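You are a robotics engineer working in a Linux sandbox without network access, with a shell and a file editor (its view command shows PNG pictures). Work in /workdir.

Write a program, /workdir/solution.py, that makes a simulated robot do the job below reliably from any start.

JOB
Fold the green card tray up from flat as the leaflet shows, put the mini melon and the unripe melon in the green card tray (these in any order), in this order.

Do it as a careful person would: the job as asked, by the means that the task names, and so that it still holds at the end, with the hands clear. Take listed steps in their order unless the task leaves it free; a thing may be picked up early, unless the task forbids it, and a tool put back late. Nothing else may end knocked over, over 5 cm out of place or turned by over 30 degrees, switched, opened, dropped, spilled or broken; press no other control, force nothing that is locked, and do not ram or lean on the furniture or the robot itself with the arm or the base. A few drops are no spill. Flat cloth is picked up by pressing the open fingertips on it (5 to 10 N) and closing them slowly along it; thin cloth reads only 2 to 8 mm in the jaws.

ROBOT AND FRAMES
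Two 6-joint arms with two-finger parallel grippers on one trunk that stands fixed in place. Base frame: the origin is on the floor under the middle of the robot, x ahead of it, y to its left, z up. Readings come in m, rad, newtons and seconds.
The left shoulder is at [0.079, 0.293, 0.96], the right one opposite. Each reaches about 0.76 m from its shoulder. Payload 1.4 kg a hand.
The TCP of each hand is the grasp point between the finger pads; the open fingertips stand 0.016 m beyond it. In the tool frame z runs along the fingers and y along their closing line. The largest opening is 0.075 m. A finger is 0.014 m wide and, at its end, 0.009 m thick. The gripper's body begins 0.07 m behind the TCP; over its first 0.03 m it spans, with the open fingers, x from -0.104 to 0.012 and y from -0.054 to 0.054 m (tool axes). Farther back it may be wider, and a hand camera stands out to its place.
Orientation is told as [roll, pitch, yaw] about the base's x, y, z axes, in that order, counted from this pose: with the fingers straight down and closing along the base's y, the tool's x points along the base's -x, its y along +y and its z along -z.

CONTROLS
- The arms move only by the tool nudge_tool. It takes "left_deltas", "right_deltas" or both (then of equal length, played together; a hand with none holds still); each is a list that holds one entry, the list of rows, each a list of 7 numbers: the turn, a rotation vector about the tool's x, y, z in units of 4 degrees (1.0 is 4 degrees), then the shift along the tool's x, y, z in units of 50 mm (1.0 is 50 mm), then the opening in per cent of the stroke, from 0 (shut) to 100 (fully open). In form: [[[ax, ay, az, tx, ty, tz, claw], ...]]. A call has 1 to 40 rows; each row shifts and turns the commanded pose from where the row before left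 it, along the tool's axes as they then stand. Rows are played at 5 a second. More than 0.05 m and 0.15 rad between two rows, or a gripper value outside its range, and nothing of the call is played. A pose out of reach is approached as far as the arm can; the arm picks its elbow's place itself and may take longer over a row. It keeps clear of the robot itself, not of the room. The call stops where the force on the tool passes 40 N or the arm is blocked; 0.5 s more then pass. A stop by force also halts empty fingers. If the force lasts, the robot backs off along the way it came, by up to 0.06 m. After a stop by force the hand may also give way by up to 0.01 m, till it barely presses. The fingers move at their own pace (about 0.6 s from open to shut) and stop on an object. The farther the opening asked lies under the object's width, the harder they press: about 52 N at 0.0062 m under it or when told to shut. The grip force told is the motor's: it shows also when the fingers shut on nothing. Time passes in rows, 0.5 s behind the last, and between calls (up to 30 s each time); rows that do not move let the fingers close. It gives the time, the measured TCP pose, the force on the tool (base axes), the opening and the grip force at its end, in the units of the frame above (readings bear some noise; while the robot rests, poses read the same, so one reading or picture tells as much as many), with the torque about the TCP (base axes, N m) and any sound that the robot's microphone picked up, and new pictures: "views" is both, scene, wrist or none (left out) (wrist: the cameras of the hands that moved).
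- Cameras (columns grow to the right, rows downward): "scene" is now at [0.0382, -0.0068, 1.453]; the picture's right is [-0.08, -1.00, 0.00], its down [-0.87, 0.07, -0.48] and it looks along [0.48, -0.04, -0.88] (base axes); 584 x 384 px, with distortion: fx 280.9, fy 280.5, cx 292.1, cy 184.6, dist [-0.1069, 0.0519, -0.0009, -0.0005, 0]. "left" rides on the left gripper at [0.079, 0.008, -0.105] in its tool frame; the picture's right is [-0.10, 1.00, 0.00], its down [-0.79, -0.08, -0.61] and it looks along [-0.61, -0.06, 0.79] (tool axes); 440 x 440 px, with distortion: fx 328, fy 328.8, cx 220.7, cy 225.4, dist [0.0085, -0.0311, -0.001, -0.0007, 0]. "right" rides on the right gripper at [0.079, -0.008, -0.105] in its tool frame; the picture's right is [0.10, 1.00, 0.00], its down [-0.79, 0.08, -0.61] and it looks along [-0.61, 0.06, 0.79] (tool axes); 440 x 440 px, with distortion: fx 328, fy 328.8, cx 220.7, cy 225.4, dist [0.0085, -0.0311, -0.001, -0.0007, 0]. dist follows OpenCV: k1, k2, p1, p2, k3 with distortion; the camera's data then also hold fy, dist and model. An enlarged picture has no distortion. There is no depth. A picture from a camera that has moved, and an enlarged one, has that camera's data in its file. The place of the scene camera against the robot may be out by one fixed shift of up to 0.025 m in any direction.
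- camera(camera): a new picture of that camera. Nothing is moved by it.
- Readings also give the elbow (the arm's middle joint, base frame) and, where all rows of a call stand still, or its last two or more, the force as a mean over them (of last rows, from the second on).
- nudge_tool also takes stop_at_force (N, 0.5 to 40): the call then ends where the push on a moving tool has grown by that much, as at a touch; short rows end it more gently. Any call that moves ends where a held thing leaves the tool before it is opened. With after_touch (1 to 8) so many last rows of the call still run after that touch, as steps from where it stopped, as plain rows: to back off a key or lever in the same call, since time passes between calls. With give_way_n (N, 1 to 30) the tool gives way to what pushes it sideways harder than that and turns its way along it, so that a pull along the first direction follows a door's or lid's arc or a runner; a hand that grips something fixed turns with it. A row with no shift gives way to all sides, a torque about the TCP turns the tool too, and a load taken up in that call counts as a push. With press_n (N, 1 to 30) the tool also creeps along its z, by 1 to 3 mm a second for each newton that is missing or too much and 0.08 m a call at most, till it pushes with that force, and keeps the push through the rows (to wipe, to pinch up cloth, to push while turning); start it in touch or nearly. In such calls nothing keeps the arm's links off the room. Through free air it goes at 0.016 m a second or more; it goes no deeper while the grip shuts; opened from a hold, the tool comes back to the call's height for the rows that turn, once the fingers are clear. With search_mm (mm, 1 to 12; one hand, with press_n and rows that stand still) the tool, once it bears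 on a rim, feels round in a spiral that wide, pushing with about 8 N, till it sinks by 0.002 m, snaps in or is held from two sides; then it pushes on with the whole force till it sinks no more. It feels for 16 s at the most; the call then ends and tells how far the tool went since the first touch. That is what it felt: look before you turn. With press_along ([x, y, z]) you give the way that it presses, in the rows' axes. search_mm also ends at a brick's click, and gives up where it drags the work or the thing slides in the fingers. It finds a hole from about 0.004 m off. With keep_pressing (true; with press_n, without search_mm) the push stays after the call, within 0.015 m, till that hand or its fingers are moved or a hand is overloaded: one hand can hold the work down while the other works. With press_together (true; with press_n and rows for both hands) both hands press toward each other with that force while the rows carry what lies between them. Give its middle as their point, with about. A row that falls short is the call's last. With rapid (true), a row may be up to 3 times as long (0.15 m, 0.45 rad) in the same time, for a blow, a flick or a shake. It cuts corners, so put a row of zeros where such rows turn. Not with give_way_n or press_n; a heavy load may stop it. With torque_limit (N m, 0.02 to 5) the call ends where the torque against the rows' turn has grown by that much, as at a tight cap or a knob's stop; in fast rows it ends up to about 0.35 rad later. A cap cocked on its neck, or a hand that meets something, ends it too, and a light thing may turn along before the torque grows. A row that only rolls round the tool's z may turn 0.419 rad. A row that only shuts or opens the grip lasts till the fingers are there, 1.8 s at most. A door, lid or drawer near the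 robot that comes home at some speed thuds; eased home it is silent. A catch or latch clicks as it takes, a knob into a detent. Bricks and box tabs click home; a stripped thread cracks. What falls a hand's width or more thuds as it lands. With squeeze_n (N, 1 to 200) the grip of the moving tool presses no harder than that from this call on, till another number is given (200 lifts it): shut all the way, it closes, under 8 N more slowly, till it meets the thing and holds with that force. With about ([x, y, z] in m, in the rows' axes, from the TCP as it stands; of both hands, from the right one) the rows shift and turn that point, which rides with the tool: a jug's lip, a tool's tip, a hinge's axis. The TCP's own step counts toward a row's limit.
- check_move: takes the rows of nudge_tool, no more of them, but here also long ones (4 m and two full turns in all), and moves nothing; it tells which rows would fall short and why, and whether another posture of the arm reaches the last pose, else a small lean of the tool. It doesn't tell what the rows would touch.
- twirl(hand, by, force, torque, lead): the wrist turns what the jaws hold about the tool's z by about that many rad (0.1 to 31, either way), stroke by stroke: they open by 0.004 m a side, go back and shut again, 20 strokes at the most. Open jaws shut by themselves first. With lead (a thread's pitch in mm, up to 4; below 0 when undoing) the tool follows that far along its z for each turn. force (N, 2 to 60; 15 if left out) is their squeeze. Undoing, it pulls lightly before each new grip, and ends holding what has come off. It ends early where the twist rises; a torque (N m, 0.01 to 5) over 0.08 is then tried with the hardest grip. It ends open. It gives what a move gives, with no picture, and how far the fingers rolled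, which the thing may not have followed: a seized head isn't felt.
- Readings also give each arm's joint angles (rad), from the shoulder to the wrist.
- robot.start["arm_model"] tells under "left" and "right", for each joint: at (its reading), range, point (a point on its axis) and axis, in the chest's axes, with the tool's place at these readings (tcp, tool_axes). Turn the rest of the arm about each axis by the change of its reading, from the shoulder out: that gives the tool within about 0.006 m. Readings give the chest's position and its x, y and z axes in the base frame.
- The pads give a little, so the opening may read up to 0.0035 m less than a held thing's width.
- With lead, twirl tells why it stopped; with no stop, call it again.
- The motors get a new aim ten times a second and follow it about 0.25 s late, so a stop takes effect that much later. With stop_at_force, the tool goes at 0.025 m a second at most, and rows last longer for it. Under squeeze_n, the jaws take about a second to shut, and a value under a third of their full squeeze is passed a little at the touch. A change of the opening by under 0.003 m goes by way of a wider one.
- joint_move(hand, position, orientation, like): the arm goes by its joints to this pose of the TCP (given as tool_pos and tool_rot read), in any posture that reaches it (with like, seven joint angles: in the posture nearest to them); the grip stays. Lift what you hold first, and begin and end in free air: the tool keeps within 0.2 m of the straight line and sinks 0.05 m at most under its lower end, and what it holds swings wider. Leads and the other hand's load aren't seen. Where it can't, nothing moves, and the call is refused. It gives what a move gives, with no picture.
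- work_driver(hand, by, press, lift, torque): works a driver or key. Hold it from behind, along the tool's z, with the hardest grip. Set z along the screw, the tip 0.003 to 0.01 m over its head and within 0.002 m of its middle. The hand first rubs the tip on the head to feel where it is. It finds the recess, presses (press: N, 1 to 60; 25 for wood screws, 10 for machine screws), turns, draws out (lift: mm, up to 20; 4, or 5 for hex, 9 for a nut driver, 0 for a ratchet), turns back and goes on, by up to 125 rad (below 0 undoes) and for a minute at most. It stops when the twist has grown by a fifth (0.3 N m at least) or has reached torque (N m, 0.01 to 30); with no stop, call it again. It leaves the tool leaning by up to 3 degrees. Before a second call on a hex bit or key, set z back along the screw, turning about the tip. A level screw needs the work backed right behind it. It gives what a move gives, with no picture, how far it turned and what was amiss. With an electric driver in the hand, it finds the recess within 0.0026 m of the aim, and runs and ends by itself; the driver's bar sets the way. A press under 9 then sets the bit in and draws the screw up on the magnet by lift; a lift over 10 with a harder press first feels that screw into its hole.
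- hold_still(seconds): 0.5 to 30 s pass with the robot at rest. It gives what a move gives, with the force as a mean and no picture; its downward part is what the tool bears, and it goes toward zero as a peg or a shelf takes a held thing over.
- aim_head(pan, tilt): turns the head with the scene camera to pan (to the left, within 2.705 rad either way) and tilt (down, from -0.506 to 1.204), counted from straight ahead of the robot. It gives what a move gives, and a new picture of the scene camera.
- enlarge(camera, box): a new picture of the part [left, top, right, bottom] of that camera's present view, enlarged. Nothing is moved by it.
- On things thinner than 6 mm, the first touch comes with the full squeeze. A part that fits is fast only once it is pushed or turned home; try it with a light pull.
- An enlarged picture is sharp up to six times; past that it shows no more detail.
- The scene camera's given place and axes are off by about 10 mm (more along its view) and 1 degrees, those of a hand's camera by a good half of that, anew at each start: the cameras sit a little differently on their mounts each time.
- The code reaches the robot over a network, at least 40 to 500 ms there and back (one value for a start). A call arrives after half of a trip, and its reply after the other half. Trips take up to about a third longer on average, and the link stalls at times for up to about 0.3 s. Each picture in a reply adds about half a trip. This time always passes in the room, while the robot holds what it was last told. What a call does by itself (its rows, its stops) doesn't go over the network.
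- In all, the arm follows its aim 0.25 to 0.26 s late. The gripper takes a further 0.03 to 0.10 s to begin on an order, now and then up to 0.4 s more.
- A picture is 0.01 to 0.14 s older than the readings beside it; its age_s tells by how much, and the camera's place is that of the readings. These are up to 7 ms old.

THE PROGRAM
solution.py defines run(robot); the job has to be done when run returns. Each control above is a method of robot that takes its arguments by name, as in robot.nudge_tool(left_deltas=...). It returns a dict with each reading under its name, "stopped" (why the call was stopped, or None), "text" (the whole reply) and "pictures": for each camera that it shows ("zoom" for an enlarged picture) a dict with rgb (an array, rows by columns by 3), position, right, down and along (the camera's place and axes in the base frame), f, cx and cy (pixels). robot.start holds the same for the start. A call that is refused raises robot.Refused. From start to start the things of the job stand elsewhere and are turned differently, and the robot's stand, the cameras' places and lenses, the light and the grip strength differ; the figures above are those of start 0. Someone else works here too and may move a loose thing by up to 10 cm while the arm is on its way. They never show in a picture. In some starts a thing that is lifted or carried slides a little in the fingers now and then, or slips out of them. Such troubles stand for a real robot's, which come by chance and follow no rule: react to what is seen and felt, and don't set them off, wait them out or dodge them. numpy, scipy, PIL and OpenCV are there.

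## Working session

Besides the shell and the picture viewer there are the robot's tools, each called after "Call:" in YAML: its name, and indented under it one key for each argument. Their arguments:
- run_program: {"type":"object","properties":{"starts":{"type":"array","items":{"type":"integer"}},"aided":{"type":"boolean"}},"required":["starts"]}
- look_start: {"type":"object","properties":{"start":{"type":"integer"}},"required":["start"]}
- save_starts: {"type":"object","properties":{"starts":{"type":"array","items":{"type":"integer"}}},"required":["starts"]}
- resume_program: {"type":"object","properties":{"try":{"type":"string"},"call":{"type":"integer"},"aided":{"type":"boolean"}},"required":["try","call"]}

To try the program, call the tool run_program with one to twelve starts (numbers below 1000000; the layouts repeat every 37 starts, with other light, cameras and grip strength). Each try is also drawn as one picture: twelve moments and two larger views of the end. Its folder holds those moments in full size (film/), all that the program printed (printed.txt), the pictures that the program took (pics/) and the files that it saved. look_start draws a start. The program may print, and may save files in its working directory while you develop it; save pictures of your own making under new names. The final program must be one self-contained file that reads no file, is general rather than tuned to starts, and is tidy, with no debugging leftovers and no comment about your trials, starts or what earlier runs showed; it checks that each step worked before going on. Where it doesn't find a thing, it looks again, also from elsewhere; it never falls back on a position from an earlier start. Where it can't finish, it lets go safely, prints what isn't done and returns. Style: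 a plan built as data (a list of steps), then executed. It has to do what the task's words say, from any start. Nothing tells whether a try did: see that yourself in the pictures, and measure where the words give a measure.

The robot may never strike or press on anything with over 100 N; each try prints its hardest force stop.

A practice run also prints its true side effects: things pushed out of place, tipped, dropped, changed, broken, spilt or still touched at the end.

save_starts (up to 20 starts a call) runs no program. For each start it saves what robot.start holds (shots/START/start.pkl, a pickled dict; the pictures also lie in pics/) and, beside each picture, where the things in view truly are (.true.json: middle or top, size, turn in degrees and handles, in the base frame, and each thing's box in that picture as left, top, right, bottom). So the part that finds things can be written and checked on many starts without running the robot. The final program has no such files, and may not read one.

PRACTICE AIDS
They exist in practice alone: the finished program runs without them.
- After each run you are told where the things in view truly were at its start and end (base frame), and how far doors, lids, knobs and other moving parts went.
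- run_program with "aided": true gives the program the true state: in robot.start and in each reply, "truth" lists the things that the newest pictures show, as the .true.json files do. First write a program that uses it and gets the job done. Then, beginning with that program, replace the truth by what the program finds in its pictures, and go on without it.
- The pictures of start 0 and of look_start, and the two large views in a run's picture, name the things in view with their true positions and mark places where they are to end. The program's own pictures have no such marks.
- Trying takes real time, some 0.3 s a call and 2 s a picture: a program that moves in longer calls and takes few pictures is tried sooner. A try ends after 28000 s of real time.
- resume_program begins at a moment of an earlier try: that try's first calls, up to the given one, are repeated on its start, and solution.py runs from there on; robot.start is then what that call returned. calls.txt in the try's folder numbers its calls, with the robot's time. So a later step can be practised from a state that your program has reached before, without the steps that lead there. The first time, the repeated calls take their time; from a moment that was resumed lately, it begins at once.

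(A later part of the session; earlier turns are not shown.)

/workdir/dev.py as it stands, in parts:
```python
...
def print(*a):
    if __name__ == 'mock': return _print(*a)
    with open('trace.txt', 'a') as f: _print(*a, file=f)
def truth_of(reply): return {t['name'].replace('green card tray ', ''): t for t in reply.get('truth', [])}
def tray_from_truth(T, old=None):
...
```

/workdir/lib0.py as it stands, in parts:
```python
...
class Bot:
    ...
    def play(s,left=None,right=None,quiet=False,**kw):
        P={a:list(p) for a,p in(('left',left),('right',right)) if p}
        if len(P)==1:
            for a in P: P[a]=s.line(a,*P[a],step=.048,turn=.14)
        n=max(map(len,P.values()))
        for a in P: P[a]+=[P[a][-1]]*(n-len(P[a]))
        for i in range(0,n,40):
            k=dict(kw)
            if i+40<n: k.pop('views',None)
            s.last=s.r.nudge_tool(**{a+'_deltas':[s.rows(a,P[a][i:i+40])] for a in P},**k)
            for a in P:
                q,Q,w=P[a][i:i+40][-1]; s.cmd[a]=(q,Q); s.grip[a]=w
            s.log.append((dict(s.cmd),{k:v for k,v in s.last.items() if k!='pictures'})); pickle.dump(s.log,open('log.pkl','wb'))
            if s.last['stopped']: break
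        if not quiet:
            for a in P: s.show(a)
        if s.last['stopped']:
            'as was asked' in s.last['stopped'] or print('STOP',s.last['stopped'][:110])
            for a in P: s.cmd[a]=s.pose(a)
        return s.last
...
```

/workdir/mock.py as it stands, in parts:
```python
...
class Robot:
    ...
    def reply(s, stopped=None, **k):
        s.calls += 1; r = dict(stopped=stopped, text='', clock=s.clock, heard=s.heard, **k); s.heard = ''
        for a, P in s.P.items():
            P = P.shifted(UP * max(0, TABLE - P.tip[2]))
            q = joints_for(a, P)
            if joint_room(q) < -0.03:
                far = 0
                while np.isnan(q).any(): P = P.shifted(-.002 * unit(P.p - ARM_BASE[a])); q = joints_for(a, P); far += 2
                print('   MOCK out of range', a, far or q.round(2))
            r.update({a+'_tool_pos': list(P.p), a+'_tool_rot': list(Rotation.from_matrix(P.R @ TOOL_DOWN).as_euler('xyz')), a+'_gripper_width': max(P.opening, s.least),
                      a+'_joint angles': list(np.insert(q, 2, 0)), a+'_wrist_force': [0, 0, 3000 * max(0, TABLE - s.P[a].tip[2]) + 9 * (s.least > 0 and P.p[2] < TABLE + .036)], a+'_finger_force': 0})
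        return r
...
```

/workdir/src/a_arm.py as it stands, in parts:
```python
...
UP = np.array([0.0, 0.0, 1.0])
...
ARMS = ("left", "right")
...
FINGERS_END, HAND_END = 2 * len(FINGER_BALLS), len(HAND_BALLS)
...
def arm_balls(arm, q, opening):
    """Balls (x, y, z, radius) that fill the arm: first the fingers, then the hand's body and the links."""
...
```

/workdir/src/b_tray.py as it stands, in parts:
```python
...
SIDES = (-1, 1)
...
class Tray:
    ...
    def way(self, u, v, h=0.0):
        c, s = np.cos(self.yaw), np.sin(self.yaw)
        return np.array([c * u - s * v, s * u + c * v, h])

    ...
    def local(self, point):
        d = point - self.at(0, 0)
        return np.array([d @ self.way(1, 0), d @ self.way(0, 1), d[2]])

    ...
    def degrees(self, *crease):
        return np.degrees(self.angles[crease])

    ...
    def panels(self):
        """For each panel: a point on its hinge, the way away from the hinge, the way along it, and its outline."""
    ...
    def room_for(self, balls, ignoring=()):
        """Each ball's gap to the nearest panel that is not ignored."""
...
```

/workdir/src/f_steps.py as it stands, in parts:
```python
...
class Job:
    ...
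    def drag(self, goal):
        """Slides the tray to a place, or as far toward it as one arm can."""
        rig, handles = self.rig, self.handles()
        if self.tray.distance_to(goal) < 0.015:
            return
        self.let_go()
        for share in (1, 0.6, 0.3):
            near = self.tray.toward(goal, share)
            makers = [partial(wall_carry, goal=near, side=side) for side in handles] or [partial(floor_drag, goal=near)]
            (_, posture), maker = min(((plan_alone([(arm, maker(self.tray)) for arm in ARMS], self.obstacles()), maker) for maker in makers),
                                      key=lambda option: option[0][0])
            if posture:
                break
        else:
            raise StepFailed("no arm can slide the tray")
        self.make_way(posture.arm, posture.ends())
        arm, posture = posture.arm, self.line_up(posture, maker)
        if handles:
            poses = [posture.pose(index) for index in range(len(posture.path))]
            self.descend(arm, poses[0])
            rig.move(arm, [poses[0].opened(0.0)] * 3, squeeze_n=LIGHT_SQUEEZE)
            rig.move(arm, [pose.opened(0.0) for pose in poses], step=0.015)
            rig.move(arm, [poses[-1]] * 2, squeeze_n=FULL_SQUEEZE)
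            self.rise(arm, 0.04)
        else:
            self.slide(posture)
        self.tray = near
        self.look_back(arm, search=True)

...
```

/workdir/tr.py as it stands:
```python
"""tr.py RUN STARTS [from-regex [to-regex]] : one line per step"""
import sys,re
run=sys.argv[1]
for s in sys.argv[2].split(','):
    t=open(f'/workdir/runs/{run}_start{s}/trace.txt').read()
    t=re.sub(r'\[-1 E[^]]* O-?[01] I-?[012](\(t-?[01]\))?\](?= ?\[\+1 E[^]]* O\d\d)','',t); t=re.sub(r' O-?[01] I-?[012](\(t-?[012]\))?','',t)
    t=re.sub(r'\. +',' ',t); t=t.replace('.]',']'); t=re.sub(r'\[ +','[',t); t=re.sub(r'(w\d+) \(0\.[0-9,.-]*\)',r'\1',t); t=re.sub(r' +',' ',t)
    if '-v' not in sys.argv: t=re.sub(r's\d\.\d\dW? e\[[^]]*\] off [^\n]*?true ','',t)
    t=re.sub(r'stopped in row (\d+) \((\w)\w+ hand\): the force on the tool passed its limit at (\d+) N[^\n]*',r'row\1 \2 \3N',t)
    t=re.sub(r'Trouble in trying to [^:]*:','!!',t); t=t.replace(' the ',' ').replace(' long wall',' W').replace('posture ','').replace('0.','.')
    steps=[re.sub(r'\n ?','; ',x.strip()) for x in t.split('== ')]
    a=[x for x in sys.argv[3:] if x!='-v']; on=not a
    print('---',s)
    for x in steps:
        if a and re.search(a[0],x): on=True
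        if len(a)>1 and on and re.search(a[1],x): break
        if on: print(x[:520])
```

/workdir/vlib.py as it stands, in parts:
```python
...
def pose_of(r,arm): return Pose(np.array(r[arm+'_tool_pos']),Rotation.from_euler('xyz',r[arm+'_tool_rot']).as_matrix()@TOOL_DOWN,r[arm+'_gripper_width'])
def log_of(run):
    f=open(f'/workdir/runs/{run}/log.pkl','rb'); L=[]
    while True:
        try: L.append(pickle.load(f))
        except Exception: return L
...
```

```bash
cd /workdir && python3 tr.py 050 0,4
```

```text
--- 0
survey (.288,.054,-44) W0,-3 share .90 8mm scene [-5 10 -7 6 14 -6] mounts {'l': 3, 'r': 3}; melons m [.771 -.131 .772] off [7 -7 -0] -3 u [.671 -.155 .773] off [3 -6 1] -2; leaflet [.526 .271] 51 [.006 -.001]
#23 drag to (.348,.084,-44) W; aim l e[-7 -3 1]; SEE l (.346,.087,-42) W0,0 e[-2 -1 2]
#36 95s lift far W; aim r e[-3 6 1]; aim l e[-5 -2 4]; hold [2 -27] l at [2 137 -4] z(-.00,.10) x-180; at edge 3 dz -1 True l [2 143 -0] F[-0 5 5] w0; lifted l [2 125 41] F[1 10 -1] w0 W0,40 ; SEE l (.347,.087,-42) W0,16 e[-1 -1 1]
#60 139s lift near W; aim l e[-6 1 3]; aim r e[-0 7 -0]; hold [-2 24] r at [30 -137 0] z(-.13,-.10) x179; at edge 8 dz -1 True r [30 -139 3] F[1 -3 -2] w0; lifted r [30 -117 49] F[-0 -13 1] w0 W48,16 ; SEE r (.347,.087,-42) W21,16 e[-4 8 3]
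#89 193s fold near W; aim r e[-5 1 3]; hold [-2 23] r at [75 -126 1] z(-.19,.23) x-177; pushed r [76 -36 28] F[3 -9 12] w0 W142,16 [-1 E-13,0] [+1 E-13,0]; pushed -2 r [76 -32 21] F[3 -7 16] w0 W151,16 [-1 E-42,0] [+1 E-39,0]; SEE r (.347,.087,-42) W90,16 [-1 E-23,0] [+1 E-20,0] e[-4 2 9]
#108 230s fold far W; aim r e[-4 2 4]; aim l e[1 2 3]; hold [81 -13] l at [1 128 -1] z(.19,-.23) x-93; pushed l [-5 40 33] F[-8 16 27] w0 W90,130 [-1 E-23,0] [+1 E-20,0]; pushed -5 l [-5 40 33] F[-8 16 27] w0 W90,130 [-1 E-23,0] [+1 E-20,0]; SEE l (.346,.087,-42) W90,77 [-1 E-23,0] [+1 E-20,0] e[2 -2 2]
#137 drag to (.406,.027,-82) W; aim l e[-5 -7 3]; SEE l (.407,.026,-82) W90,77 [-1 E-23,0] [+1 E-20,0] e[-3 -5 2]
#154 325s turn in near ear of left end; aim r e[-2 4 3]; aim l e[-3 -0 -0]; hold [40 -2] l at [-165 -87 34] z(.32,.00) x-17; pushed l [-88 -48 50] F[0 3 0] w0 W82,77 [-1 E157,0] [+1 E-20,0]; SEE l (.407,.026,-82) W82,77 [-1 E93,0] [+1 E-20,0] e[-2 3 8]
#175 373s turn in far ear of left end; aim r e[-7 5 8]; aim l e[1 -2 -2]; hold [37 -2] l at [-172 77 34] z(.17,.00) x-15; pushed l [-87 64 58] F[-3 -4 1] w0 W82,72 [-1 E93,152] [+1 E-20,0]; SEE l (.407,.027,-82) W82,78 [-1 E93,78] [+1 E-20,0] e[-3 1 7]
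#198 424s square far ear of left end; aim l e[-3 0 6]; hold [37 -2] l at [-129 42 48] z(.17,.00) x-15; pushed l [-82 72 48] F[-3 -5 0] w0 W82,66 [-1 E93,166] [+1 E-20,0]; SEE l (.408,.028,-82) W82,66 [-1 E93,100] [+1 E-20,0] e[-2 2 7]
#210 450s turn in near ear of right end; aim l e[-0 -0 5]; aim r e[-4 5 9]; hold [1 -2] r at [172 -88 21] z(-.17,-.00) x-165; pushed r [94 -54 41] F[2 2 -0] w0 W79,67 [-1 E93,100] [+1 E162,0]; SEE r (.408,.027,-82) W79,67 [-1 E93,100] [+1 E97,0] e[-2 4 5]
#233 drag to (.378,-.003,-72) ; aim l e[-2 -5 5]; SEE l (.378,-.002,-73) W90,67 [-1 E93,100] [+1 E97,0] e[-5 -7 1]
#249 540s turn in far ear of right end; aim l e[-5 -5 6]; aim r e[2 4 -0]; hold [-81 -0] r at [173 80 31] z(-.32,.00) x163; pushed r [88 67 60] F[0 -4 1] w0 W90,78 [-1 E93,100] [+1 E97,25]; SEE r (.378,-.002,-73) W90,78 [-1 E93,100] [+1 E97,25] e[1 6 6]
#269 589s turn in far ear of right end; aim r e[1 3 4]; hold [-80 0] r at [168 55 34] z(-.32,.00) x163; pushed r [89 59 54] F[3 -5 0] w0 W90,67 [-1 E93,100] [+1 E97,146]; SEE r (.379,-.002,-73) W90,67 [-1 E93,100] [+1 E97,87] e[2 2 8]
#281 623s straighten far W; aim r e[1 3 1]; hold [-80 -0] r at [102 93 45] z(-.19,.16) x-92; !! right hand did not get down to its place; SEE l (.379,-.002,-73) W90,67 [-1 E93,100] [+1 E97,87] e[0 0 0]
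#297 654s straighten far W; aim l e[-3 -4 7]; aim r e[2 -0 -0]; hold [0 -1] r at [99 98 45] z(-.37,.16) x-93; pushed r [99 77 52] F[-1 10 -2] w0 W90,92 [-1 E93,100] [+1 E97,87]; SEE r (.379,-.003,-73) W90,78 [-1 E93,100] [+1 E97,87] e[-0 -0 -0]
#316 687s lift flap of right end; aim r e[2 6 1]; hold [1 -2] r at [257 -4 -1] z(.10,.00) x-90; at edge 1 dz -1 True r [265 -3 1] F[6 2 5] w0; lifted r [234 -3 78] F[3 1 -1] w0 W90,78 [+1 E97,87 O26 I23(t12)]; SEE r (.379,-.003,-73) W90,78 [-1 E93,99] [+1 E97,87 O6 I-2(t-1)] e[2 6 0]
#332 711s raise outer wall of right end; aim r e[4 2 2]; hold [1 -1] r at [254 -4 -2] z(-.19,.19) x-178; pushed r [103 -4 105] F[4 -1 3] w0 W90,78 [+1 E97,92 O91 I34(t20)]; SEE r (.379,-.004,-73) W90,78 [+1 E97,87 O50 I10(t9)] e[-2 2 6]
#350 750s roll inner wall of right end over; aim l e[-4 -4 6]; aim r e[3 -0 7]; hold [-82 -1] r at [197 -3 84] z(.00,.00) x-90; pushed r [113 -9 35] F[4 1 29] w28 W90,79 [+1 E96,89 O89 I142(t35)]; STOP #369 stopped in row 3 (right hand): held thing left tool; commanded pose is now the; !! left hand was stopped: stopped in row 3 (right hand): held thing left tool; commanded pose is now measured one; SEE l (.380,-.012,-72) W90,78 [+1 E94,87 O52 I88(t28)] e[0 0 0]
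#380 807s roll inner wall of right end over; aim l e[1 -7 4]; aim r e[-2 -0 3]; hold [-81 -0] r at [130 2 85] z(.00,.00) x-90; pushed r [106 -5 45] F[5 -0 38] w41 W90,82 [+1 E121,102 O91 I112(t-8)]; STOP #396 row2 r 42N; !! left hand was stopped: row2 r 42N; SEE l (.380,-.011,-72) W90,78 [+1 E97,87 O52 I79(t12)] e[0 0 0]
#407 857s roll inner wall of right end over; aim l e[-3 -4 7]; aim r e[-1 0 1]; hold [-81 0] r at [136 1 91] z(.00,.00) x-90; pushed r [112 -2 29] F[0 -0 5] w31 W91,81 [+1 E94,90 O90 I150(t33)]; pinched r [123 0 29] F[-0 -2 1] w8 W90,82 [+1 E90,90 O90 I179(t56)]; pressed r [123 -1 26] F[1 -2 17] w9 W91,83 [+1 E90,90 O90 I180(t60)]; pressed r [123 -1 25] F[-1 0 19] w9 W91,83 [+1 E90,90 O90 I180(t60)]; pressed r [122 -2 23] F[0 1 24] w9 W91,83 [+1 E90,90 O90 I180(t61)]; SEE r (.378,-.016,-70) W90,78 [+1 E90,86 O52 I1
#436 905s roll inner wall of right end over; aim l e[-4 -1 -2]; aim r e[-3 2 3]; hold [-40 -2] r at [137 2 54] z(.00,.00) x-90; pushed r [108 2 18] F[-2 4 -7] w58 W90,79 [+1 E90,88 O85 I115(t11)]; pinched r [124 2 23] F[-0 -1 -1] w56 W90,79 [+1 E90,89 O86 I115(t-3)]; pressed r [124 1 16] F[-2 -4 3] w57 W90,79 [+1 E90,89 O86 I116(t2)]; pressed r [124 1 13] F[-0 -2 5] w56 W90,80 [+1 E90,89 O86 I119(t4)]; pressed r [125 1 7] F[-0 3 3] w53 W90,81 [+1 E90,89 O88 I125(t3)]; SEE r (.380,-.022,-69) W90,78 [+1 E90,86 O52 I8
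--- 4
survey (.302,.090,-47) W0,-3 share .90 9mm scene [-6 -1 -3 -5 -15 10] mounts {'l': 3, 'r': 3}; melons m [.744 -.117 .772] off [9 1 -0] 0 u [.729 -.019 .772] off [9 1 -0] 0; leaflet [.563 .253] 45 [.002 -.001]
#23 28s lift far W; aim r e[-1 -7 0]; aim l e[0 2 3]; hold [47 -15] l at [81 131 -3] z(-.13,.10) x-179; at edge 6 dz 0 True l [81 134 2] F[5 8 5] w0; lifted l [82 117 44] F[7 9 -1] w0 W0,42 ; SEE l (.296,.093,-48) W0,16 e[-0 2 1]
#45 drag to (.356,.093,-48) W; aim l e[-2 3 3]; SEE l (.351,.097,-46) W0,16 e[-2 5 3]
#62 162s lift near W; aim l e[-4 5 1]; aim r e[-1 -1 3]; hold [84 25] r at [80 -131 -3] z(-.13,-.10) x179; at edge 5 dz 0 True r [83 -135 5] F[-1 -11 0] w0; lifted r [82 -114 50] F[-0 -12 2] w0 W48,16 ; SEE r (.351,.096,-46) W20,16 e[1 -2 2]
#86 196s fold near W; aim l e[-5 5 4]; aim r e[-1 -3 3]; hold [-1 24] r at [69 -127 0] z(-.19,.23) x-177; pushed r [71 -35 33] F[3 -7 13] w0 W141,16 [-1 E-11,0] [+1 E-11,0]; pushed -2 r [70 -31 26] F[4 -7 19] w0 W150,16 [-1 E-39,0] [+1 E-36,0]; SEE r (.350,.096,-46) W89,16 [-1 E-21,0] [+1 E-18,0] e[-1 -3 5]
#115 242s fold far W; aim r e[-7 -6 -1]; aim l e[-2 3 3]; hold [-3 -15] l at [-66 130 -1] z(.36,-.22) x-95; pushed l [-58 60 25] F[-1 13 6] w0 W89,113 [-1 E-21,0] [+1 E-18,0]; pushed -1 l [-52 64 12] F[-2 12 8] w0 W89,113 [-1 E-21,0] [+1 E-18,0]; SEE l (.350,.096,-46) W89,113 [-1 E-21,0] [+1 E-18,0] e[-4 -3 -1]
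#146 drag to (.380,.066,-86) W; aim l e[-0 -0 3]; SEE l (.380,.068,-85) W89,66 [-1 E-21,0] [+1 E-18,0] e[1 1 3]
#163 328s turn in near ear of left end; aim r e[-1 -4 -1]; aim l e[-3 1 6]; hold [-1 -1] l at [-165 -86 27] z(.17,-.00) x-15; pushed l [-87 -49 43] F[-0 3 -2] w0 W81,66 [-1 E154,0] [+1 E-18,0]; SEE l (.380,.069,-85) W81,66 [-1 E92,0] [+1 E-18,0] e[-2 2 4]
#184 370s turn in far ear of left end; aim r e[1 -5 0]; aim l e[0 0 -2]; hold [37 -3] l at [-170 83 32] z(.17,-.00) x-0; pushed l [-86 72 58] F[-2 -5 1] w0 W81,59 [-1 E92,154] [+1 E-18,0]; SEE l (.380,.069,-85) W81,59 [-1 E92,92] [+1 E-18,0] e[-2 1 3]
#207 414s turn in near ear of right end; aim l e[-0 2 3]; aim r e[3 -2 2]; hold [-1 -1] r at [165 -94 29] z(-.17,.00) x-165; pushed r [85 -62 50] F[-0 4 -1] w0 W78,59 [-1 E92,92] [+1 E160,0]; SEE r (.380,.069,-85) W78,59 [-1 E92,92] [+1 E96,0] e[3 -7 4]
#230 462s turn in far ear of right end; aim l e[-2 1 3]; aim r e[1 -2 2]; hold [-39 -1] r at [168 86 27] z(-.32,.00) x-147; pushed r [85 78 55] F[3 -6 1] w0 W78,56 [-1 E92,91] [+1 E95,158]; SEE r (.380,.069,-85) W78,56 [-1 E92,91] [+1 E95,95] e[0 -7 4]
#253 504s straighten near W; aim r e[-5 -10 -4]; hold [-39 -1] r at [90 -78 53] z(-.19,.16) x2; pushed r [89 -71 59] F[3 -7 -1] w0 W92,56 [-1 E92,91] [+1 E95,95]; SEE r (.380,.069,-85) W90,56 [-1 E92,91] [+1 E95,95] e[-5 -3 5]
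#264 523s straighten far W; aim r e[-1 -5 1]; hold [-39 -1] r at [95 108 41] z(-.19,.16) x-121; pushed r [93 90 52] F[-0 11 0] w0 W90,77 [-1 E92,91] [+1 E95,94]; SEE r (.378,.069,-86) W90,67 [-1 E92,91] [+1 E95,94] e[-3 -1 -0]
#276 544s straighten far W; aim r e[-3 -5 -1]; hold [-39 -1] r at [95 99 47] z(-.19,.16) x-92; pushed r [94 88 55] F[-1 10 0] w0 W90,76 [-1 E92,91] [+1 E95,94]; SEE r (.375,.069,-87) W90,67 [-1 E92,91] [+1 E95,94] e[-2 -2 -1]
#287 556s lift flap of right end; aim r e[2 2 2]; hold [-38 -0] r at [254 -2 -2] z(.10,.00) x-90; at edge -1 dz -12 True r [264 -3 -9] F[9 -2 -1] w0; lifted r [235 -9 70] F[4 -1 -1] w0 W90,66 [+1 E95,94 O19 I26(t13)]; SEE r (.375,.069,-87) W90,66 [-1 E92,91] [+1 E95,94 O2 I-2(t-1)] e[0 2 2]
#305 578s lift flap of right end; aim r e[4 1 2]; hold [-38 -0] r at [253 -4 -2] z(.10,.00) x-90; at edge -2 dz -12 True r [264 -4 -10] F[6 3 1] w0; lifted r [232 -9 68] F[5 -3 -1] w0 W90,66 [+1 E95,94 O22 I27(t14)]; SEE r (.375,.068,-87) W90,66 [-1 E92,91] [+1 E95,94 O4 I-1(t-1)] e[1 0 2]
#322 598s lift flap of right end; aim r e[2 0 2]; hold [-39 -0] r at [253 -2 -2] z(.10,.00) x-90; at edge -1 dz -12 True r [263 -4 -10] F[10 -5 1] w0; lifted r [230 -7 69] F[2 -2 -1] w0 W90,66 [+1 E95,94 O28 I22(t11)]; SEE r (.375,.068,-87) W90,66 [-1 E92,91] [+1 E95,94 O6 I0(t-0)] e[0 2 2]
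#339 617s raise outer wall of right end; aim r e[4 -0 0]; hold [-39 -1] r at [253 -4 -0] z(-.20,.00) x-90; pushed r [103 -6 107] F[4 -3 3] w0 W90,66 [+1 E95,94 O91 I28(t15)]; SEE r (.375,.068,-87) W90,66 [+1 E95,94 O50 I5(t4)] e[-4 -2 4]
#357 648s roll inner wall of right end over; aim r e[1 -2 -1]; hold [-39 -0] r at [201 -0 88] z(.00,.32) x-90; STOP #364 row28 r 46N; !! right hand was stopped: row28 r 46N; SEE l (.375,.068,-87) W90,66 [+1 E95,91 O51 I50(t7)] e[0 -0 0]
#375 675s roll inner wall of right end over; aim l e[-1 3 4]; aim r e[2 1 -3]; hold [-80 -1] r at [158 -2 103] z(.00,.00) x-90; STOP #389 row30 r 43N; !! right hand was stopped: row30 r 43N; SEE l (.375,.069,-87) W90,66 [+1 E95,95 O52 I50(t7)] e[0 -0 0]
#400 720s roll inner wall of right end over; aim l e[-1 3 4]; aim r e[0 1 -3]; hold [-81 0] r at [157 -0 103] z(.00,.00) x-90; STOP #413 row30 r 43N; !! right hand was stopped: row30 r 43N; SEE l (.375,.070,-87) W89,67 [+1 E95,95 O52 I50(t7)] e[0 -0 0]
#424 763s roll inner wall of right end over; aim l e[-0 4 5]; aim r e[3 2 -3]; hold [-79 -1] r at [158 -3 103] z(.00,.00) x-90; STOP #438 row30 r 43N; !! right hand was stopped: row30 r 43N; SEE l (.375,.071,-87) W89,66 [+1 E95,94 O52 I51(t7)] e[-0 -0 0]; Stopped: could not roll inner wall of right end over Not done: close right end; close left end; put melons in tray.
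```

```bash
cd /workdir && cat > tr2.py <<'EOF'
"""tr2.py RUN STARTS REGEX : the steps that match, shortened"""
import sys,re,subprocess
for line in subprocess.run(['python3','/workdir/tr.py',sys.argv[1],sys.argv[2]],capture_output=True,text=True).stdout.split('\n'):
    if line.startswith('---') or re.search(sys.argv[3],line.split(';')[0]):
        line=re.sub(r'; aim \w e\[[^]]*\]','',line); line=re.sub(r' e\[[^]]*\]','',line); line=re.sub(r'(SEE \w) \([^)]*\)',r'\1',line)
        if len(sys.argv)>4:
            for r in sys.argv[4:]: line=re.sub(r,'',line)
        print(line)
EOF
sed -i 's/x\[:520\]/x[:900]/' tr.py; python3 tr2.py 050 1,2,8,11,16,29 'fold|SWING' '\[[-+]1 E[^]]*\] ?'
```

```text
--- 1
#64 drag SWING .095 (.398,.158,-46) W; hold [94 -3] l at [-96 -1 -1] z(.13,.05) x-68; SEE l W0,13
#126 265s fold near W; hold [-0 24] r at [65 -125 8] z(-.19,.23) x31; pushed r [67 -40 34] F[1 -10 14] w0 W143,13 ; pushed -3 r [67 -37 30] F[-1 -7 18] w0 W149,13 ; SEE r W92,13 
#169 364s fold far W; hold [84 -14] l at [-2 132 3] z(.37,-.09) x-91; pushed l [-1 44 29] F[-1 7 9] w0 W92,128 ; pushed -1 l [3 50 19] F[-2 7 11] w0 W92,128 ; SEE l W92,76 
--- 2
#88 190s fold near W; hold [45 22] r at [103 -126 2] z(-.19,.23) x-177; pushed r [105 -37 30] F[1 -8 9] w0 W140,14 ; pushed -2 r [104 -33 23] F[4 -8 19] w0 W147,14 ; SEE r W88,14 
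#104 222s fold far W; hold [43 -28] l at [-35 132 2] z(.19,-.23) x-93; pushed l [-36 38 29] F[-2 9 9] w0 W88,139 ; pushed -1 l [-36 33 21] F[-2 7 17] w0 W88,150 ; SEE l W88,92 
--- 8
#36 drag SWING .095 (.478,.053,-52) W; hold [93 -1] l at [-99 3 4] z(.13,.05) x-23; SEE l W0,0
#74 drag SWING .095 (.486,.051,-38) W; hold [93 -1] l at [-94 1 1] z(.07,.18) x-66; SEE l W0,0
#97 drag SWING .095 (.481,.057,-39) W; hold [97 -1] l at [-95 2 -1] z(.14,.03) x-77; SEE l W0,0
#145 drag SWING .095 (.471,.042,-28) W; hold [94 -0] l at [-95 2 -1] z(.14,.03) x-77; SEE l W0,14
#195 427s fold near W; hold [-1 23] r at [73 -126 2] z(-.19,.23) x-177; pushed r [74 -34 34] F[-0 -8 11] w0 W140,14 ; pushed -1 r [73 -30 25] F[3 -7 17] w0 W150,14 ; SEE r W89,14 
#215 464s fold far W; hold [-2 -27] l at [-69 131 4] z(.36,-.22) x-95; pushed l [-71 36 34] F[-3 8 11] w0 W89,141 ; pushed -2 l [-71 32 28] F[-4 7 16] w0 W89,149 ; SEE l W89,91 
--- 11
#86 174s fold near W; hold [0 22] r at [73 -124 4] z(-.19,.23) x-177; pushed r [74 -32 37] F[-0 -8 12] w0 W140,15 ; pushed -1 r [74 -27 29] F[1 -6 19] w0 W150,15 ; SEE r W89,15 
#118 226s fold far W; hold [42 -27] l at [-37 128 -3] z(.19,-.23) x-93; pushed l [-41 35 26] F[-3 9 14] w0 W89,143 ; pushed -1 l [-40 29 14] F[-2 6 12] w0 W89,158 ; SEE l W89,95 
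--- 16
#64 drag SWING -.095 (.347,.087,-18) W; hold [-94 -2] r at [96 1 1] z(-.10,.24) x-115; SEE r W0,11 
#100 drag SWING -.095 (.326,.109,-30) W; hold [-95 -1] r at [96 -1 1] z(-.16,.10) x-166; SEE r W0,12
#136 drag SWING -.095 (.331,.135,-34) W; hold [-93 -2] r at [96 -0 2] z(-.16,.10) x-166; SEE r W0,12
#179 drag SWING -.095 (.341,.134,-26) W; hold [-94 0] r at [95 1 3] z(-.22,.19) x-155; STOP #194 row18 r 40N; SEE r W0,12
#202 drag SWING -.095 (.344,.137,-23) W; hold [-95 1] r at [96 1 3] z(-.22,.19) x-156; SEE r W0,8
#239 drag SWING -.095 (.317,.117,-34) W; hold [-95 -1] r at [98 -0 1] z(-.03,.14) x-123; SEE r W0,8
#333 drag SWING .095 (.293,.125,-42) W; hold [93 -1] l at [-101 -0 -2] z(-.19,-.30) x-32; SEE l W14,21
#371 drag SWING .095 (.316,.148,-35) W; hold [93 -1] l at [-100 -0 -3] z(-.07,-.28) x-31; STOP #386 row17 l 40N; SEE l W14,21
#393 923s fold near W; hold [45 10] r at [103 -131 -1] z(-.36,.22) x-175; pushed r [102 -35 39] F[4 -9 14] w0 W139,21 ; pushed -4 r [102 -35 38] F[3 -8 16] w0 W141,21 ; SEE r W83,21
#420 975s fold far W; hold [84 -2] l at [1 128 4] z(.20,-.10) x-120; pushed l [-2 39 31] F[-3 8 18] w0 W83,136 ; pushed -5 l [-2 39 31] F[-3 8 18] w0 W83,136 ; SEE l W83,80 
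--- 29
#86 239s fold near W; hold [-87 10] r at [-2 -121 6] z(-.19,.23) x-177; pushed r [2 -31 34] F[2 -5 13] w0 W142,15 ; pushed -3 r [2 -29 29] F[2 -9 17] w0 W147,15 ; SEE r W88,15 
#128 353s fold far W; hold [43 -26] l at [-33 133 3] z(.36,-.22) x-95; pushed l [-34 37 33] F[0 7 9] w0 W88,140 ; pushed -1 l [-34 33 26] F[-4 8 17] w0 W88,151 ; SEE l W88,93 
```

```bash
cd /workdir && cat > t9.py <<'EOF'
from vlib import *
# gap of each hand to each panel at the moments when the true wall angle was >105
for run in sys.argv[1:]:
    L=log_of(run); T=None; things={}
    for it in L:
        if it[0]=='call' and it[5] and 'truth' in it[4]:
            tr=truth_of(it[4])
            if T or 'green card tray' in tr: T=tray_from_truth(tr,T)
            for s in SIDES:
                if T and T.degrees('wall',s)>105:
                    r=it[4]; o=f"{run} #{it[1]} W{s} {T.degrees('wall',s):.0f}"
                    for a in ARMS:
                        b=arm_balls(a,np.delete(r[a+'_joint angles'],2),r[a+'_gripper_width'])[:HAND_END]; p=pose_of(r,a)
                        others=[n for n in T.panels() if n!=('wall',s)]
                        o+=f" | {a[0]} gap {T.room_for(b,others).min()*1e3:.0f} x{np.degrees(np.arctan2(p.R[:,0]@T.way(0,1),p.R[:,0]@T.way(1,0))):.0f} F{np.round(r[a+'_wrist_force'])}"
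                    print(o)
EOF
python3 t9.py 050_start0 050_start1 050_start4 050_start16 050_start8 050_start11
```

```text
050_start0 #99 W-1 142 | l gap 34 x-151 F[ 3.  4. 26.] | r gap -5 x-177 F[-4. -8. 12.]
050_start0 #103 W-1 151 | l gap 29 x-151 F[ 2.  3. 26.] | r gap -6 x-177 F[-2. -7. 16.]
050_start0 #131 W1 130 | l gap -6 x-93 F[ 5. 18. 27.] | r gap -3 x-122 F[-1. -7. 24.]
050_start0 #132 W1 130 | l gap -6 x-93 F[ 5. 18. 27.] | r gap -3 x-122 F[-1. -7. 24.]
050_start1 #145 W-1 143 | l gap 40 x-121 F[ 2.  3. 25.] | r gap 4 x30 F[-9. -4. 14.]
050_start1 #148 W-1 149 | l gap 35 x-121 F[ 3.  3. 24.] | r gap 4 x30 F[-6. -2. 18.]
050_start1 #189 W1 128 | l gap -3 x-95 F[6. 2. 9.] | r gap -1 x-124 F[-1. -6. 25.]
050_start1 #194 W1 128 | l gap -4 x-95 F[ 6.  4. 11.] | r gap -1 x-124 F[-3. -7. 25.]
050_start4 #106 W-1 141 | l gap 41 x-121 F[ 2.  7. 25.] | r gap -2 x-177 F[-3. -7. 13.]
050_start4 #110 W-1 150 | l gap 35 x-121 F[ 2.  6. 25.] | r gap -2 x-177 F[-2. -8. 19.]
050_start4 #136 W1 113 | l gap -6 x-94 F[ 8. 10.  6.] | r gap 3 x-122 F[ 0. -7. 25.]
050_start4 #141 W1 113 | l gap -7 x-93 F[ 7. 10.  8.] | r gap 3 x-122 F[ 1. -7. 25.]
050_start4 #145 W1 113 | l gap 94 x-94 F[-2. -1.  1.] | r gap 3 x-122 F[-2. -8. 25.]
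050_start4 #146 W1 113 | l gap 94 x-94 F[-2. -1.  1.] | r gap 3 x-122 F[-2. -8. 25.]Traceback (most recent call last):
  File "/workdir/t9.py", line 4, in <module>
    L=log_of(run); T=None; things={}
  File "/workdir/vlib.py", line 24, in log_of
    f=open(f'/workdir/runs/{run}/log.pkl','rb'); L=[]
FileNotFoundError: [Errno 2] No such file or directory: '/workdir/runs/050_start16/log.pkl'
```

```bash
cd /workdir && python3 tr.py 050 8 '' 'fold near' | cut -c1-420; python3 tr2.py 050 8 'ear|straigh|flap|outer|roll|seat'
```

```text
--- 8
survey (.505,.194,-97) W2,-2 share .90 3mm scene [-27 18 -13 -10 -14 -5] mounts {'l': 3, 'r': 3}; melons m [.495 -.256 .771] off [4 -2 -1] -1 u [.503 -.355 .772] off [4 -2 0] -3; leaflet [.752 .322] 5 False
#23 drag to (.546,.064,-97) W; aim l e[-2 -0 1]; SEE l (.548,.072,-97) W0,0 e[-0 3 -0]
#36 drag SWING .095 (.478,.053,-52) W; aim r e[0 1 -3]; aim l e[-3 -3 -1]; hold [93 -1] l at [-99 3 4] z(.13,.05) x-23; SEE l (.513,.074,-80) W0,0 e[1 1 -2]
#59 drag to (.544,.083,-80) W; aim l e[-1 1 5]; SEE l (.549,.087,-83) W0,0 e[3 2 2]
#74 drag SWING .095 (.486,.051,-38) W; aim r e[-3 2 2]; aim l e[-1 1 2]; hold [93 -1] l at [-94 1 1] z(.07,.18) x-66; SEE l (.513,.083,-64) W0,0 e[4 2 -5]
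#97 drag to (.515,.079,-64) W
#97 drag SWING .095 (.481,.057,-39) W; aim r e[-2 -3 -3]; aim l e[-2 -1 4]; hold [97 -1] l at [-95 2 -1] z(.14,.03) x-77; SEE l (.499,.072,-54) W0,0 e[2 -1 -1]
#120 279s lift far W; aim r e[-3 2 0]; aim l e[-2 1 -0]; hold [-4 -27] l at [-78 133 0] z(.13,.10) x179; at edge 2 dz -1 True l [-76 140 -1] F[-3 3 6] w0; lifted l [-78 119 39] F[4 12 -2] w0 W0,37 ; SEE l (.498,.073,-53) W0,14 e[-4 0 0]
#145 drag to (.495,.074,-53) W
#145 drag SWING .095 (.471,.042,-28) W; aim r e[-3 1 -0]; aim l e[-1 -1 4]; hold [94 -0] l at [-95 2 -1] z(.14,.03) x-77; SEE l (.482,.063,-43) W0,14 e[4 3 -3]
#170 386s lift near W; aim l e[-3 5 1]; aim r e[-2 1 2]; hold [-1 23] r at [27 -131 -2] z(-.13,-.10) x179; at edge 7 dz 0 True r [30 -134 4] F[1 -8 -2] w0; lifted r [29 -112 51] F[-0 -14 2] w0 W50,14 ; SEE r (.482,.062,-43) W21,14 e[-0 -0 -0]
--- 8
#170 386s lift near W; hold [-1 23] r at [27 -131 -2] z(-.13,-.10) x179; at edge 7 dz 0 True r [30 -134 4] F[1 -8 -2] w0; lifted r [29 -112 51] F[-0 -14 2] w0 W50,14 ; SEE r W21,14
#195 427s fold near W; hold [-1 23] r at [73 -126 2] z(-.19,.23) x-177; pushed r [74 -34 34] F[-0 -8 11] w0 W140,14 [-1 E-10,0] [+1 E-10,0]; pushed -1 r [73 -30 25] F[3 -7 17] w0 W150,14 [-1 E-38,0] [+1 E-37,0]; SEE r W89,14 [-1 E-21,0] [+1 E-19,0]
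#263 562s turn in near ear of left end; hold [40 -1] l at [-164 -89 37] z(.32,.00) x-17; pushed l [-85 -53 53] F[-0 4 -1] w0 W80,91 [-1 E159,-28] [+1 E-19,-28]; SEE l W80,91 [-1 E94,-28] [+1 E-19,-28]
#284 609s turn in far ear of left end; hold [77 -1] l at [-160 96 30] z(.00,.00) x-15; pushed l [-86 51 47] F[-4 -5 1] w0 W80,80 [-1 E94,160] [+1 E-19,-28]; SEE l W80,80 [-1 E94,96] [+1 E-19,-28]
#307 664s turn in near ear of right end; hold [-40 -3] r at [165 -91 28] z(.00,.00) x-165; pushed r [90 -60 49] F[6 -1 7] w0 W85,80 [-1 E94,96] [+1 E172,-28]; SEE r W87,80 [-1 E94,96] [+1 E96,-28]
#346 752s turn in far ear of right end; hold [-40 -2] r at [162 99 32] z(-.32,.00) x-147; pushed r [86 60 59] F[3 -6 1] w0 W90,74 [-1 E94,96] [+1 E96,156]; SEE r W90,77 [-1 E94,96] [+1 E96,93]
#366 802s straighten far W; hold [-40 -2] r at [96 87 49] z(-.19,.16) x-121; pushed r [96 80 51] F[-1 10 0] w0 W90,92 [-1 E94,96] [+1 E96,93]; SEE r W90,92 [-1 E94,96] [+1 E96,93]
#377 818s lift flap of right end; hold [-40 -2] r at [254 1 -0] z(.10,.00) x-90; at edge 8 dz -1 True r [255 0 0] F[6 -1 1] w0; lifted r [228 -0 79] F[4 0 1] w0 W90,92 [+1 E96,93 O26 I24(t12)]; SEE r W90,92 [-1 E94,96] [+1 E96,93 O6 I-1(t-1)]
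#394 842s raise outer wall of right end; hold [-40 -2] r at [256 1 0] z(-.08,.20) x-91; pushed r [104 1 106] F[3 -4 1] w0 W90,92 [+1 E96,93 O64 I75(t61)]; SEE r W90,92 [+1 E96,93 O34 I36(t35)]
#410 874s roll inner wall of right end over; hold [-40 -2] r at [197 2 78] z(-.10,-.00) x-90; pushed r [105 0 25] F[1 0 6] w31 W90,91 [+1 E92,93 O89 I151(t98)]; pinched r [115 0 24] F[-0 -4 2] w9 W90,91 [+1 E90,90 O90 I178(t70)]; pressed r [116 -1 22] F[-2 5 16] w10 W90,91 [+1 E90,90 O90 I178(t70)]; pressed r [116 -1 21] F[-0 -1 19] w10 W90,91 [+1 E90,90 O90 I178(t70)]; pressed r [116 -2 20] F[1 -1 24] w10 W90,91 [+1 E90,90 O90 I179(t70)]; SEE r W90,91 [+1 E90,90 O90 I179(t69)]
#432 908s seat tabs of right end; hold [-81 -0] r at [117 1 40] z(.00,.00) x-90; pushed r [107 0 23] F[-3 6 -1] w29 W90,91 [+1 E90,90 O90 I159(t69)]; pinched r [115 0 24] F[-3 4 -1] w8 W90,91 [+1 E90,90 O90 I180(t69)]; pressed r [115 -0 21] F[-3 5 10] w8 W90,91 [+1 E90,90 O90 I180(t69)]; pressed r [115 -0 20] F[2 -3 13] w8 W90,91 [+1 E90,90 O90 I180(t69)]; pressed r [116 -0 20] F[0 -1 18] w8 W90,91 [+1 E90,90 O90 I180(t69)]; SEE r W90,91 [+1 E90,89 O52 I117(t53)]
#463 956s roll inner wall of right end over; !! arms cannot reach that part of tray; SEE l W90,91 [+1 E90,89 O52 I117(t53)]
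#473 979s roll inner wall of right end over; !! arms cannot reach that part of tray; SEE l W90,91 [+1 E90,89 O52 I117(t53)]
#478 990s roll inner wall of right end over; !! arms cannot reach that part of tray; SEE l W90,91 [+1 E90,89 O52 I117(t53)]; Stopped: could not roll inner wall of right end over Not done: close right end; close left end; put melons in tray.
```

```bash
cd /workdir && python3 tr2.py 050 2,11,16,29 'outer|roll|seat' 'hold \[[^]]*\] '
```

```text
--- 2
#310 661s raise outer wall of right end; r at [256 1 -4] z(-.20,-.00) x-149; pushed r [104 -0 104] F[4 -4 2] w0 W88,92 [+1 E97,92 O77 I60(t46)]; SEE r W88,92 [+1 E97,92 O42 I26(t24)]
#326 694s roll inner wall of right end over; r at [201 -5 86] z(.00,.00) x-90; pushed r [117 -6 26] F[-1 2 5] w29 W88,91 [+1 E92,92 O90 I154(t99)]; pinched r [123 -5 28] F[-2 2 1] w9 W88,91 [-1 E92,94 O-2 I-2(t-1)] [+1 E90,90 O90 I179(t70)]; pressed r [123 -6 26] F[-0 3 17] w9 W88,91 [-1 E92,94 O-2 I-2(t-1)] [+1 E90,90 O90 I179(t69)]; HEARD click, click; pressed r [123 -8 24] F[-0 3 20] w9 W88,91 [-1 E92,94 O-2 I-2(t-1)] [+1 E90,90 O90 I180(t81)]; SEE r W88,91 [+1 E90,90 O90 I179(t81)]
#380 789s raise outer wall of left end; l at [-260 2 3] z(.07,.37) x-88; pushed l [-109 -1 107] F[-1 0 4] w0 W88,91 [-1 E92,94 O63 I76(t62)] [+1 E90,90 O90 I179(t81)]; SEE l W88,91 [-1 E92,94 O33 I37(t36)] [+1 E90,90 O90 I179(t81)]
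#405 834s roll inner wall of left end over; l at [-201 2 75] z(.00,.00) x-90; pushed l [-108 -1 23] F[0 -1 4] w31 W88,91 [-1 E90,91 O89 I153(t98)] [+1 E90,90 O90 I179(t81)]; pinched l [-116 -1 24] F[3 6 7] w8 W88,91 [-1 E90,90 O90 I180(t70)] [+1 E90,90 O90 I179(t81)]; HEARD click, click; pressed l [-118 -1 21] F[2 4 19] w9 W88,91 [-1 E90,90 O90 I180(t80)] [+1 E90,90 O90 I179(t81)]; SEE l W88,91 [-1 E90,90 O90 I179(t80)] [+1 E90,90 O90 I179(t81)]
--- 11
#357 645s raise outer wall of right end; r at [255 5 3] z(-.20,.00) x-119; pushed r [105 5 108] F[2 -3 -0] w0 W90,92 [-1 E95,96] [+1 E97,88 O6 I0(t-0)]; SEE r W90,92 [-1 E94,96] [+1 E97,88 O6 I0(t-0)]
#384 686s raise outer wall of right end; r at [254 5 3] z(-.20,.00) x-119; pushed r [104 5 107] F[4 -5 1] w0 W90,92 [+1 E97,89 O65 I75(t61)]; SEE r W90,92 [+1 E97,88 O34 I35(t34)]
#401 715s roll inner wall of right end over; r at [196 -0 78] z(.00,.00) x-90; pushed r [106 -3 32] F[2 -3 20] w34 W90,91 [+1 E92,90 O89 I149(t98)]; pinched r [110 -2 33] F[-2 4 16] w8 W90,91 [+1 E90,90 O90 I180(t71)]; HEARD click, click; pressed r [110 -2 24] F[0 2 18] w9 W90,91 [+1 E90,90 O90 I180(t83)]; SEE r W90,91 [+1 E90,90 O90 I179(t82)]
#454 791s raise outer wall of left end; l at [-253 -1 -5] z(.19,.19) x-88; pushed l [-98 -3 103] F[0 -0 2] w0 W90,91 [-1 E94,96 O82 I55(t44)] [+1 E90,90 O90 I179(t82)]; SEE l W90,91 [-1 E94,96 O45 I24(t23)] [+1 E90,90 O90 I179(t82)]
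#479 830s roll inner wall of left end over; l at [-196 -3 87] z(.00,.00) x-90; pushed l [-114 -5 26] F[-1 1 5] w30 W90,91 [-1 E94,94 O90 I149(t99)] [+1 E90,90 O90 I179(t82)]; pinched l [-122 -3 25] F[3 4 0] w9 W90,91 [-1 E90,90 O90 I180(t71)] [+1 E90,90 O90 I179(t82)]; pressed l [-122 -4 23] F[0 0 20] w9 W90,91 [-1 E90,90 O90 I180(t71)] [+1 E90,90 O90 I179(t82)]; pressed l [-123 -5 22] F[-0 -1 27] w9 W90,91 [-1 E90,90 O90 I180(t72)] [+1 E90,90 O90 I179(t82)]; pressed l [-123 -8 18] F[-0 -1 30] w9 W90,91 [-1 E90,90 O90 I180(t73)] [+1 E90,90 O90 I179(t82)]; SEE l W90,91 [-1 E90,90 O90 I179(t75)] [+1 E90,90 O90 I179(t82)]
#501 859s seat tabs of left end; l at [-127 -0 40] z(.00,.00) x-90; pushed l [-117 -1 23] F[-0 1 -1] w31 W90,91 [-1 E90,90 O90 I179(t77)] [+1 E90,90 O90 I179(t82)]; pinched l [-128 -1 25] F[0 1 0] w8 W90,91 [-1 E90,90 O90 I180(t78)] [+1 E90,90 O90 I179(t82)]; pressed l [-128 -1 22] F[1 2 14] w9 W90,91 [-1 E90,90 O90 I180(t79)] [+1 E90,90 O90 I179(t82)]; HEARD click, click; pressed l [-128 -1 21] F[-0 -1 20] w9 W90,91 [-1 E90,90 O90 I180(t80)] [+1 E90,90 O90 I179(t82)]; SEE l W90,91 [-1 E90,90 O90 I179(t80)] [+1 E90,90 O90 I179(t82)]
--- 16
#634 1386s raise outer wall of right end; r at [256 2 1] z(-.20,-.00) x-90; pushed r [104 5 107] F[5 -3 1] w0 W84,81 [+1 E93,93 O69 I70(t56)]; SEE r W84,81 [+1 E93,93 O37 I33(t32)]
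#652 1418s roll inner wall of right end over; r at [201 -1 82] z(.00,.00) x-90; pushed r [109 2 26] F[-1 -0 4] w31 W86,86 [+1 E90,91 O90 I152(t95)]; pinched r [120 0 27] F[-3 2 1] w8 W84,84 [+1 E90,90 O90 I180(t70)]; pressed r [121 0 23] F[0 1 16] w9 W84,84 [+1 E90,90 O90 I180(t75)]; HEARD click, click; pressed r [120 -1 22] F[1 -1 20] w9 W84,84 [+1 E90,90 O90 I180(t80)]; SEE r W84,84 [+1 E90,90 O90 I179(t80)]
#705 1504s raise outer wall of left end; l at [-257 -2 -0] z(.18,.37) x-86; pushed l [-107 -2 107] F[-2 -1 5] w0 W84,84 [-1 E97,102 O91 I29(t19)] [+1 E90,90 O90 I179(t80)]; SEE l W84,84 [-1 E95,101 O51 I8(t7)] [+1 E90,90 O90 I179(t80)]
#729 1546s roll inner wall of left end over; l at [-197 4 87] z(.00,.00) x-91; pushed l [-107 2 25] F[1 1 4] w31 W85,85 [-1 E92,92 O90 I151(t88)] [+1 E90,90 O90 I179(t80)]; pinched l [-114 2 26] F[1 4 2] w8 W85,85 [-1 E90,90 O90 I180(t69)] [+1 E90,90 O90 I179(t80)]; pressed l [-117 2 23] F[1 1 17] w9 W85,85 [-1 E90,90 O90 I180(t76)] [+1 E90,90 O90 I179(t80)]; HEARD click, click; pressed l [-117 1 21] F[0 2 22] w9 W85,85 [-1 E90,90 O90 I180(t81)] [+1 E90,90 O90 I179(t80)]; SEE l W85,85 [-1 E90,90 O90 I179(t80)] [+1 E90,90 O90 I179(t80)]
--- 29
#339 847s raise outer wall of right end; r at [251 2 3] z(-.20,.00) x-90; pushed r [101 1 106] F[6 -6 2] w0 W88,92 [+1 E90,97 O90 I28(t15)]; SEE r W88,92 [+1 E88,97 O50 I6(t5)]
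#357 886s roll inner wall of right end over; r at [200 4 87] z(.00,.00) x-90; pushed r [103 4 29] F[-0 -1 4] w31 W88,91 [+1 E90,94 O90 I150(t98)]; pinched r [112 2 30] F[-4 2 3] w8 W88,91 [+1 E90,90 O90 I180(t72)]; HEARD click, click; pressed r [113 2 27] F[-3 5 15] w9 W88,91 [+1 E90,90 O90 I180(t80)]; SEE r W88,91 [+1 E90,90 O90 I179(t80)]
#400 970s raise outer wall of left end; l at [-258 1 1] z(.08,.20) x-89; pushed l [-108 1 105] F[-3 -3 1] w0 W88,91 [-1 E90,92 O90 I26(t18)] [+1 E90,90 O90 I179(t80)]; SEE l W88,91 [-1 E90,92 O50 I10(t9)] [+1 E90,90 O90 I179(t80)]
#424 1020s roll inner wall of left end over; l at [-198 2 86] z(.00,.00) x-90; pushed l [-106 1 24] F[1 0 4] w32 W88,91 [-1 E90,91 O90 I151(t99)] [+1 E90,90 O90 I179(t80)]; pinched l [-115 2 26] F[1 0 2] w8 W88,91 [-1 E90,90 O90 I180(t70)] [+1 E90,90 O90 I179(t80)]; pressed l [-114 1 24] F[1 -0 24] w8 W88,91 [-1 E90,90 O90 I180(t70)] [+1 E90,90 O90 I179(t80)]; pressed l [-115 -1 22] F[1 0 29] w8 W88,91 [-1 E90,90 O90 I180(t70)] [+1 E90,90 O90 I179(t80)]; pressed l [-116 -3 19] F[1 1 30] w8 W88,91 [-1 E90,90 O90 I180(t71)] [+1 E90,90 O90 I179(t80)]; SEE l W88,91 [-1 E90,90 O90 I179(t70)] [+1 E90,90 O90 I179(t80)]
#446 1060s seat tabs of left end; l at [-117 3 38] z(.00,.00) x-90; pushed l [-108 4 22] F[-1 -2 -1] w28 W88,91 [-1 E90,90 O90 I160(t72)] [+1 E90,90 O90 I179(t80)]; pinched l [-114 3 25] F[2 2 -0] w8 W88,91 [-1 E90,90 O90 I180(t67)] [+1 E90,90 O90 I179(t80)]; pressed l [-114 4 19] F[-1 -1 14] w9 W88,91 [-1 E90,90 O90 I180(t69)] [+1 E90,90 O90 I179(t80)]; HEARD click, click; pressed l [-114 4 18] F[1 2 19] w9 W88,91 [-1 E90,90 O90 I180(t80)] [+1 E90,90 O90 I179(t80)]; SEE l W88,91 [-1 E90,90 O90 I179(t79)] [+1 E90,90 O90 I179(t80)]
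```

```bash
cd /workdir && ls -la runs/050_start*/log.pkl | awk '{print $5,$9}'; cat > t10.py <<'EOF'
from vlib import *
import re
for run in sys.argv[1:]:
    try: L=log_of(run)
    except Exception: continue
    T=None; on=0; prev=None
    for it in L:
        if it[0]!='call': continue
        r=it[4]
        if it[5] and 'truth' in r:
            tr=truth_of(r)
            if T or 'green card tray' in tr: T=tray_from_truth(tr,T)
            if on: print('       ',' '.join(f"{n.replace(' wall','').replace('right ','R').replace('left ','L')} {t['now']:.1f}" for n,t in tr.items() if 'now' in t and re.search('inner|top|outer',n) and t['now']>30 and np.linalg.norm(np.array(t['centre'])-pose_of(r,arm).p)<.1))
        if it[2]=='nudge_tool':
            arm='left' if 'left_deltas' in it[3] else 'right'
            on=it[3].get('squeeze_n') and .004<r[arm+'_gripper_width']<.013 and abs(T.local(pose_of(r,arm).tip)[0])>.1
            if on:
                p=pose_of(r,arm); B=np.column_stack([T.way(1,0),T.way(0,1),UP])
                print(run[4:],it[1],arm[0],'sq',it[3]['squeeze_n'],'ff',r[arm+'_finger_force'],'w',round(p.opening*1e3,1),(T.local(p.tip)*1e3).round(1),'z',(p.R[:,2]@B)[:2].round(2),'yaw',round(np.degrees(np.arcsin(p.R[:,1]@B[:,1])),1),'F',(np.array(r[arm+'_wrist_force'])@B).round(),'M',(np.array(r[arm+'_ft_torque'])@B).round(1),r['heard'],end='')
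EOF
python3 t10.py 050_start2 050_start8 050_start11 050_start29
```

```text
37525790 runs/050_start0/log.pkl
39273292 runs/050_start1/log.pkl
38719680 runs/050_start2/log.pkl
33460017 runs/050_start4/log.pkl
start2 345 r sq 200 ff 54.2 w 8.6 [122.6  -5.4  28. ] z [-0. -0.] yaw -0.1 F [-2.  2.  1.] M [ 0.1 -0.  -0. ]         Linner 109.2 Louter 89.9 Ltop 69.5
start2 347 r sq 14 ff 16.5 w 9.2 [129.9  -6.7  25.7] z [-0.   -0.01] yaw -2.1 F [-1.  3. 17.] M [ 0.3 -0.1  0. ]         Linner 109.7 Louter 89.9 Ltop 69.3
start2 349 r sq 14 ff 15.6 w 9.1 [128.9  -8.9  23.7] z [-0.01 -0.01] yaw -2.1 F [-1.  3. 20.] M [ 0.2 -0.1  0. ] click, click        Linner 99.5 Louter 89.7 Ltop 80.9
start2 415 l sq 200 ff 53.8 w 8.4 [-115.6   -1.1   24.1] z [ 0.02 -0.01] yaw -0.5 F [3. 6. 7.] M [-0.4  0.2  0. ]         Rinner 110.0 Router 90.0 Rtop 70.1
start2 417 l sq 14 ff 15.6 w 9.2 [-120.8    0.5   20.7] z [ 0.01 -0.01] yaw -3.5 F [ 2.  4. 19.] M [-0.1  0.1  0. ] click, click        Rinner 99.8 Router 89.7 Rtop 80.5
```

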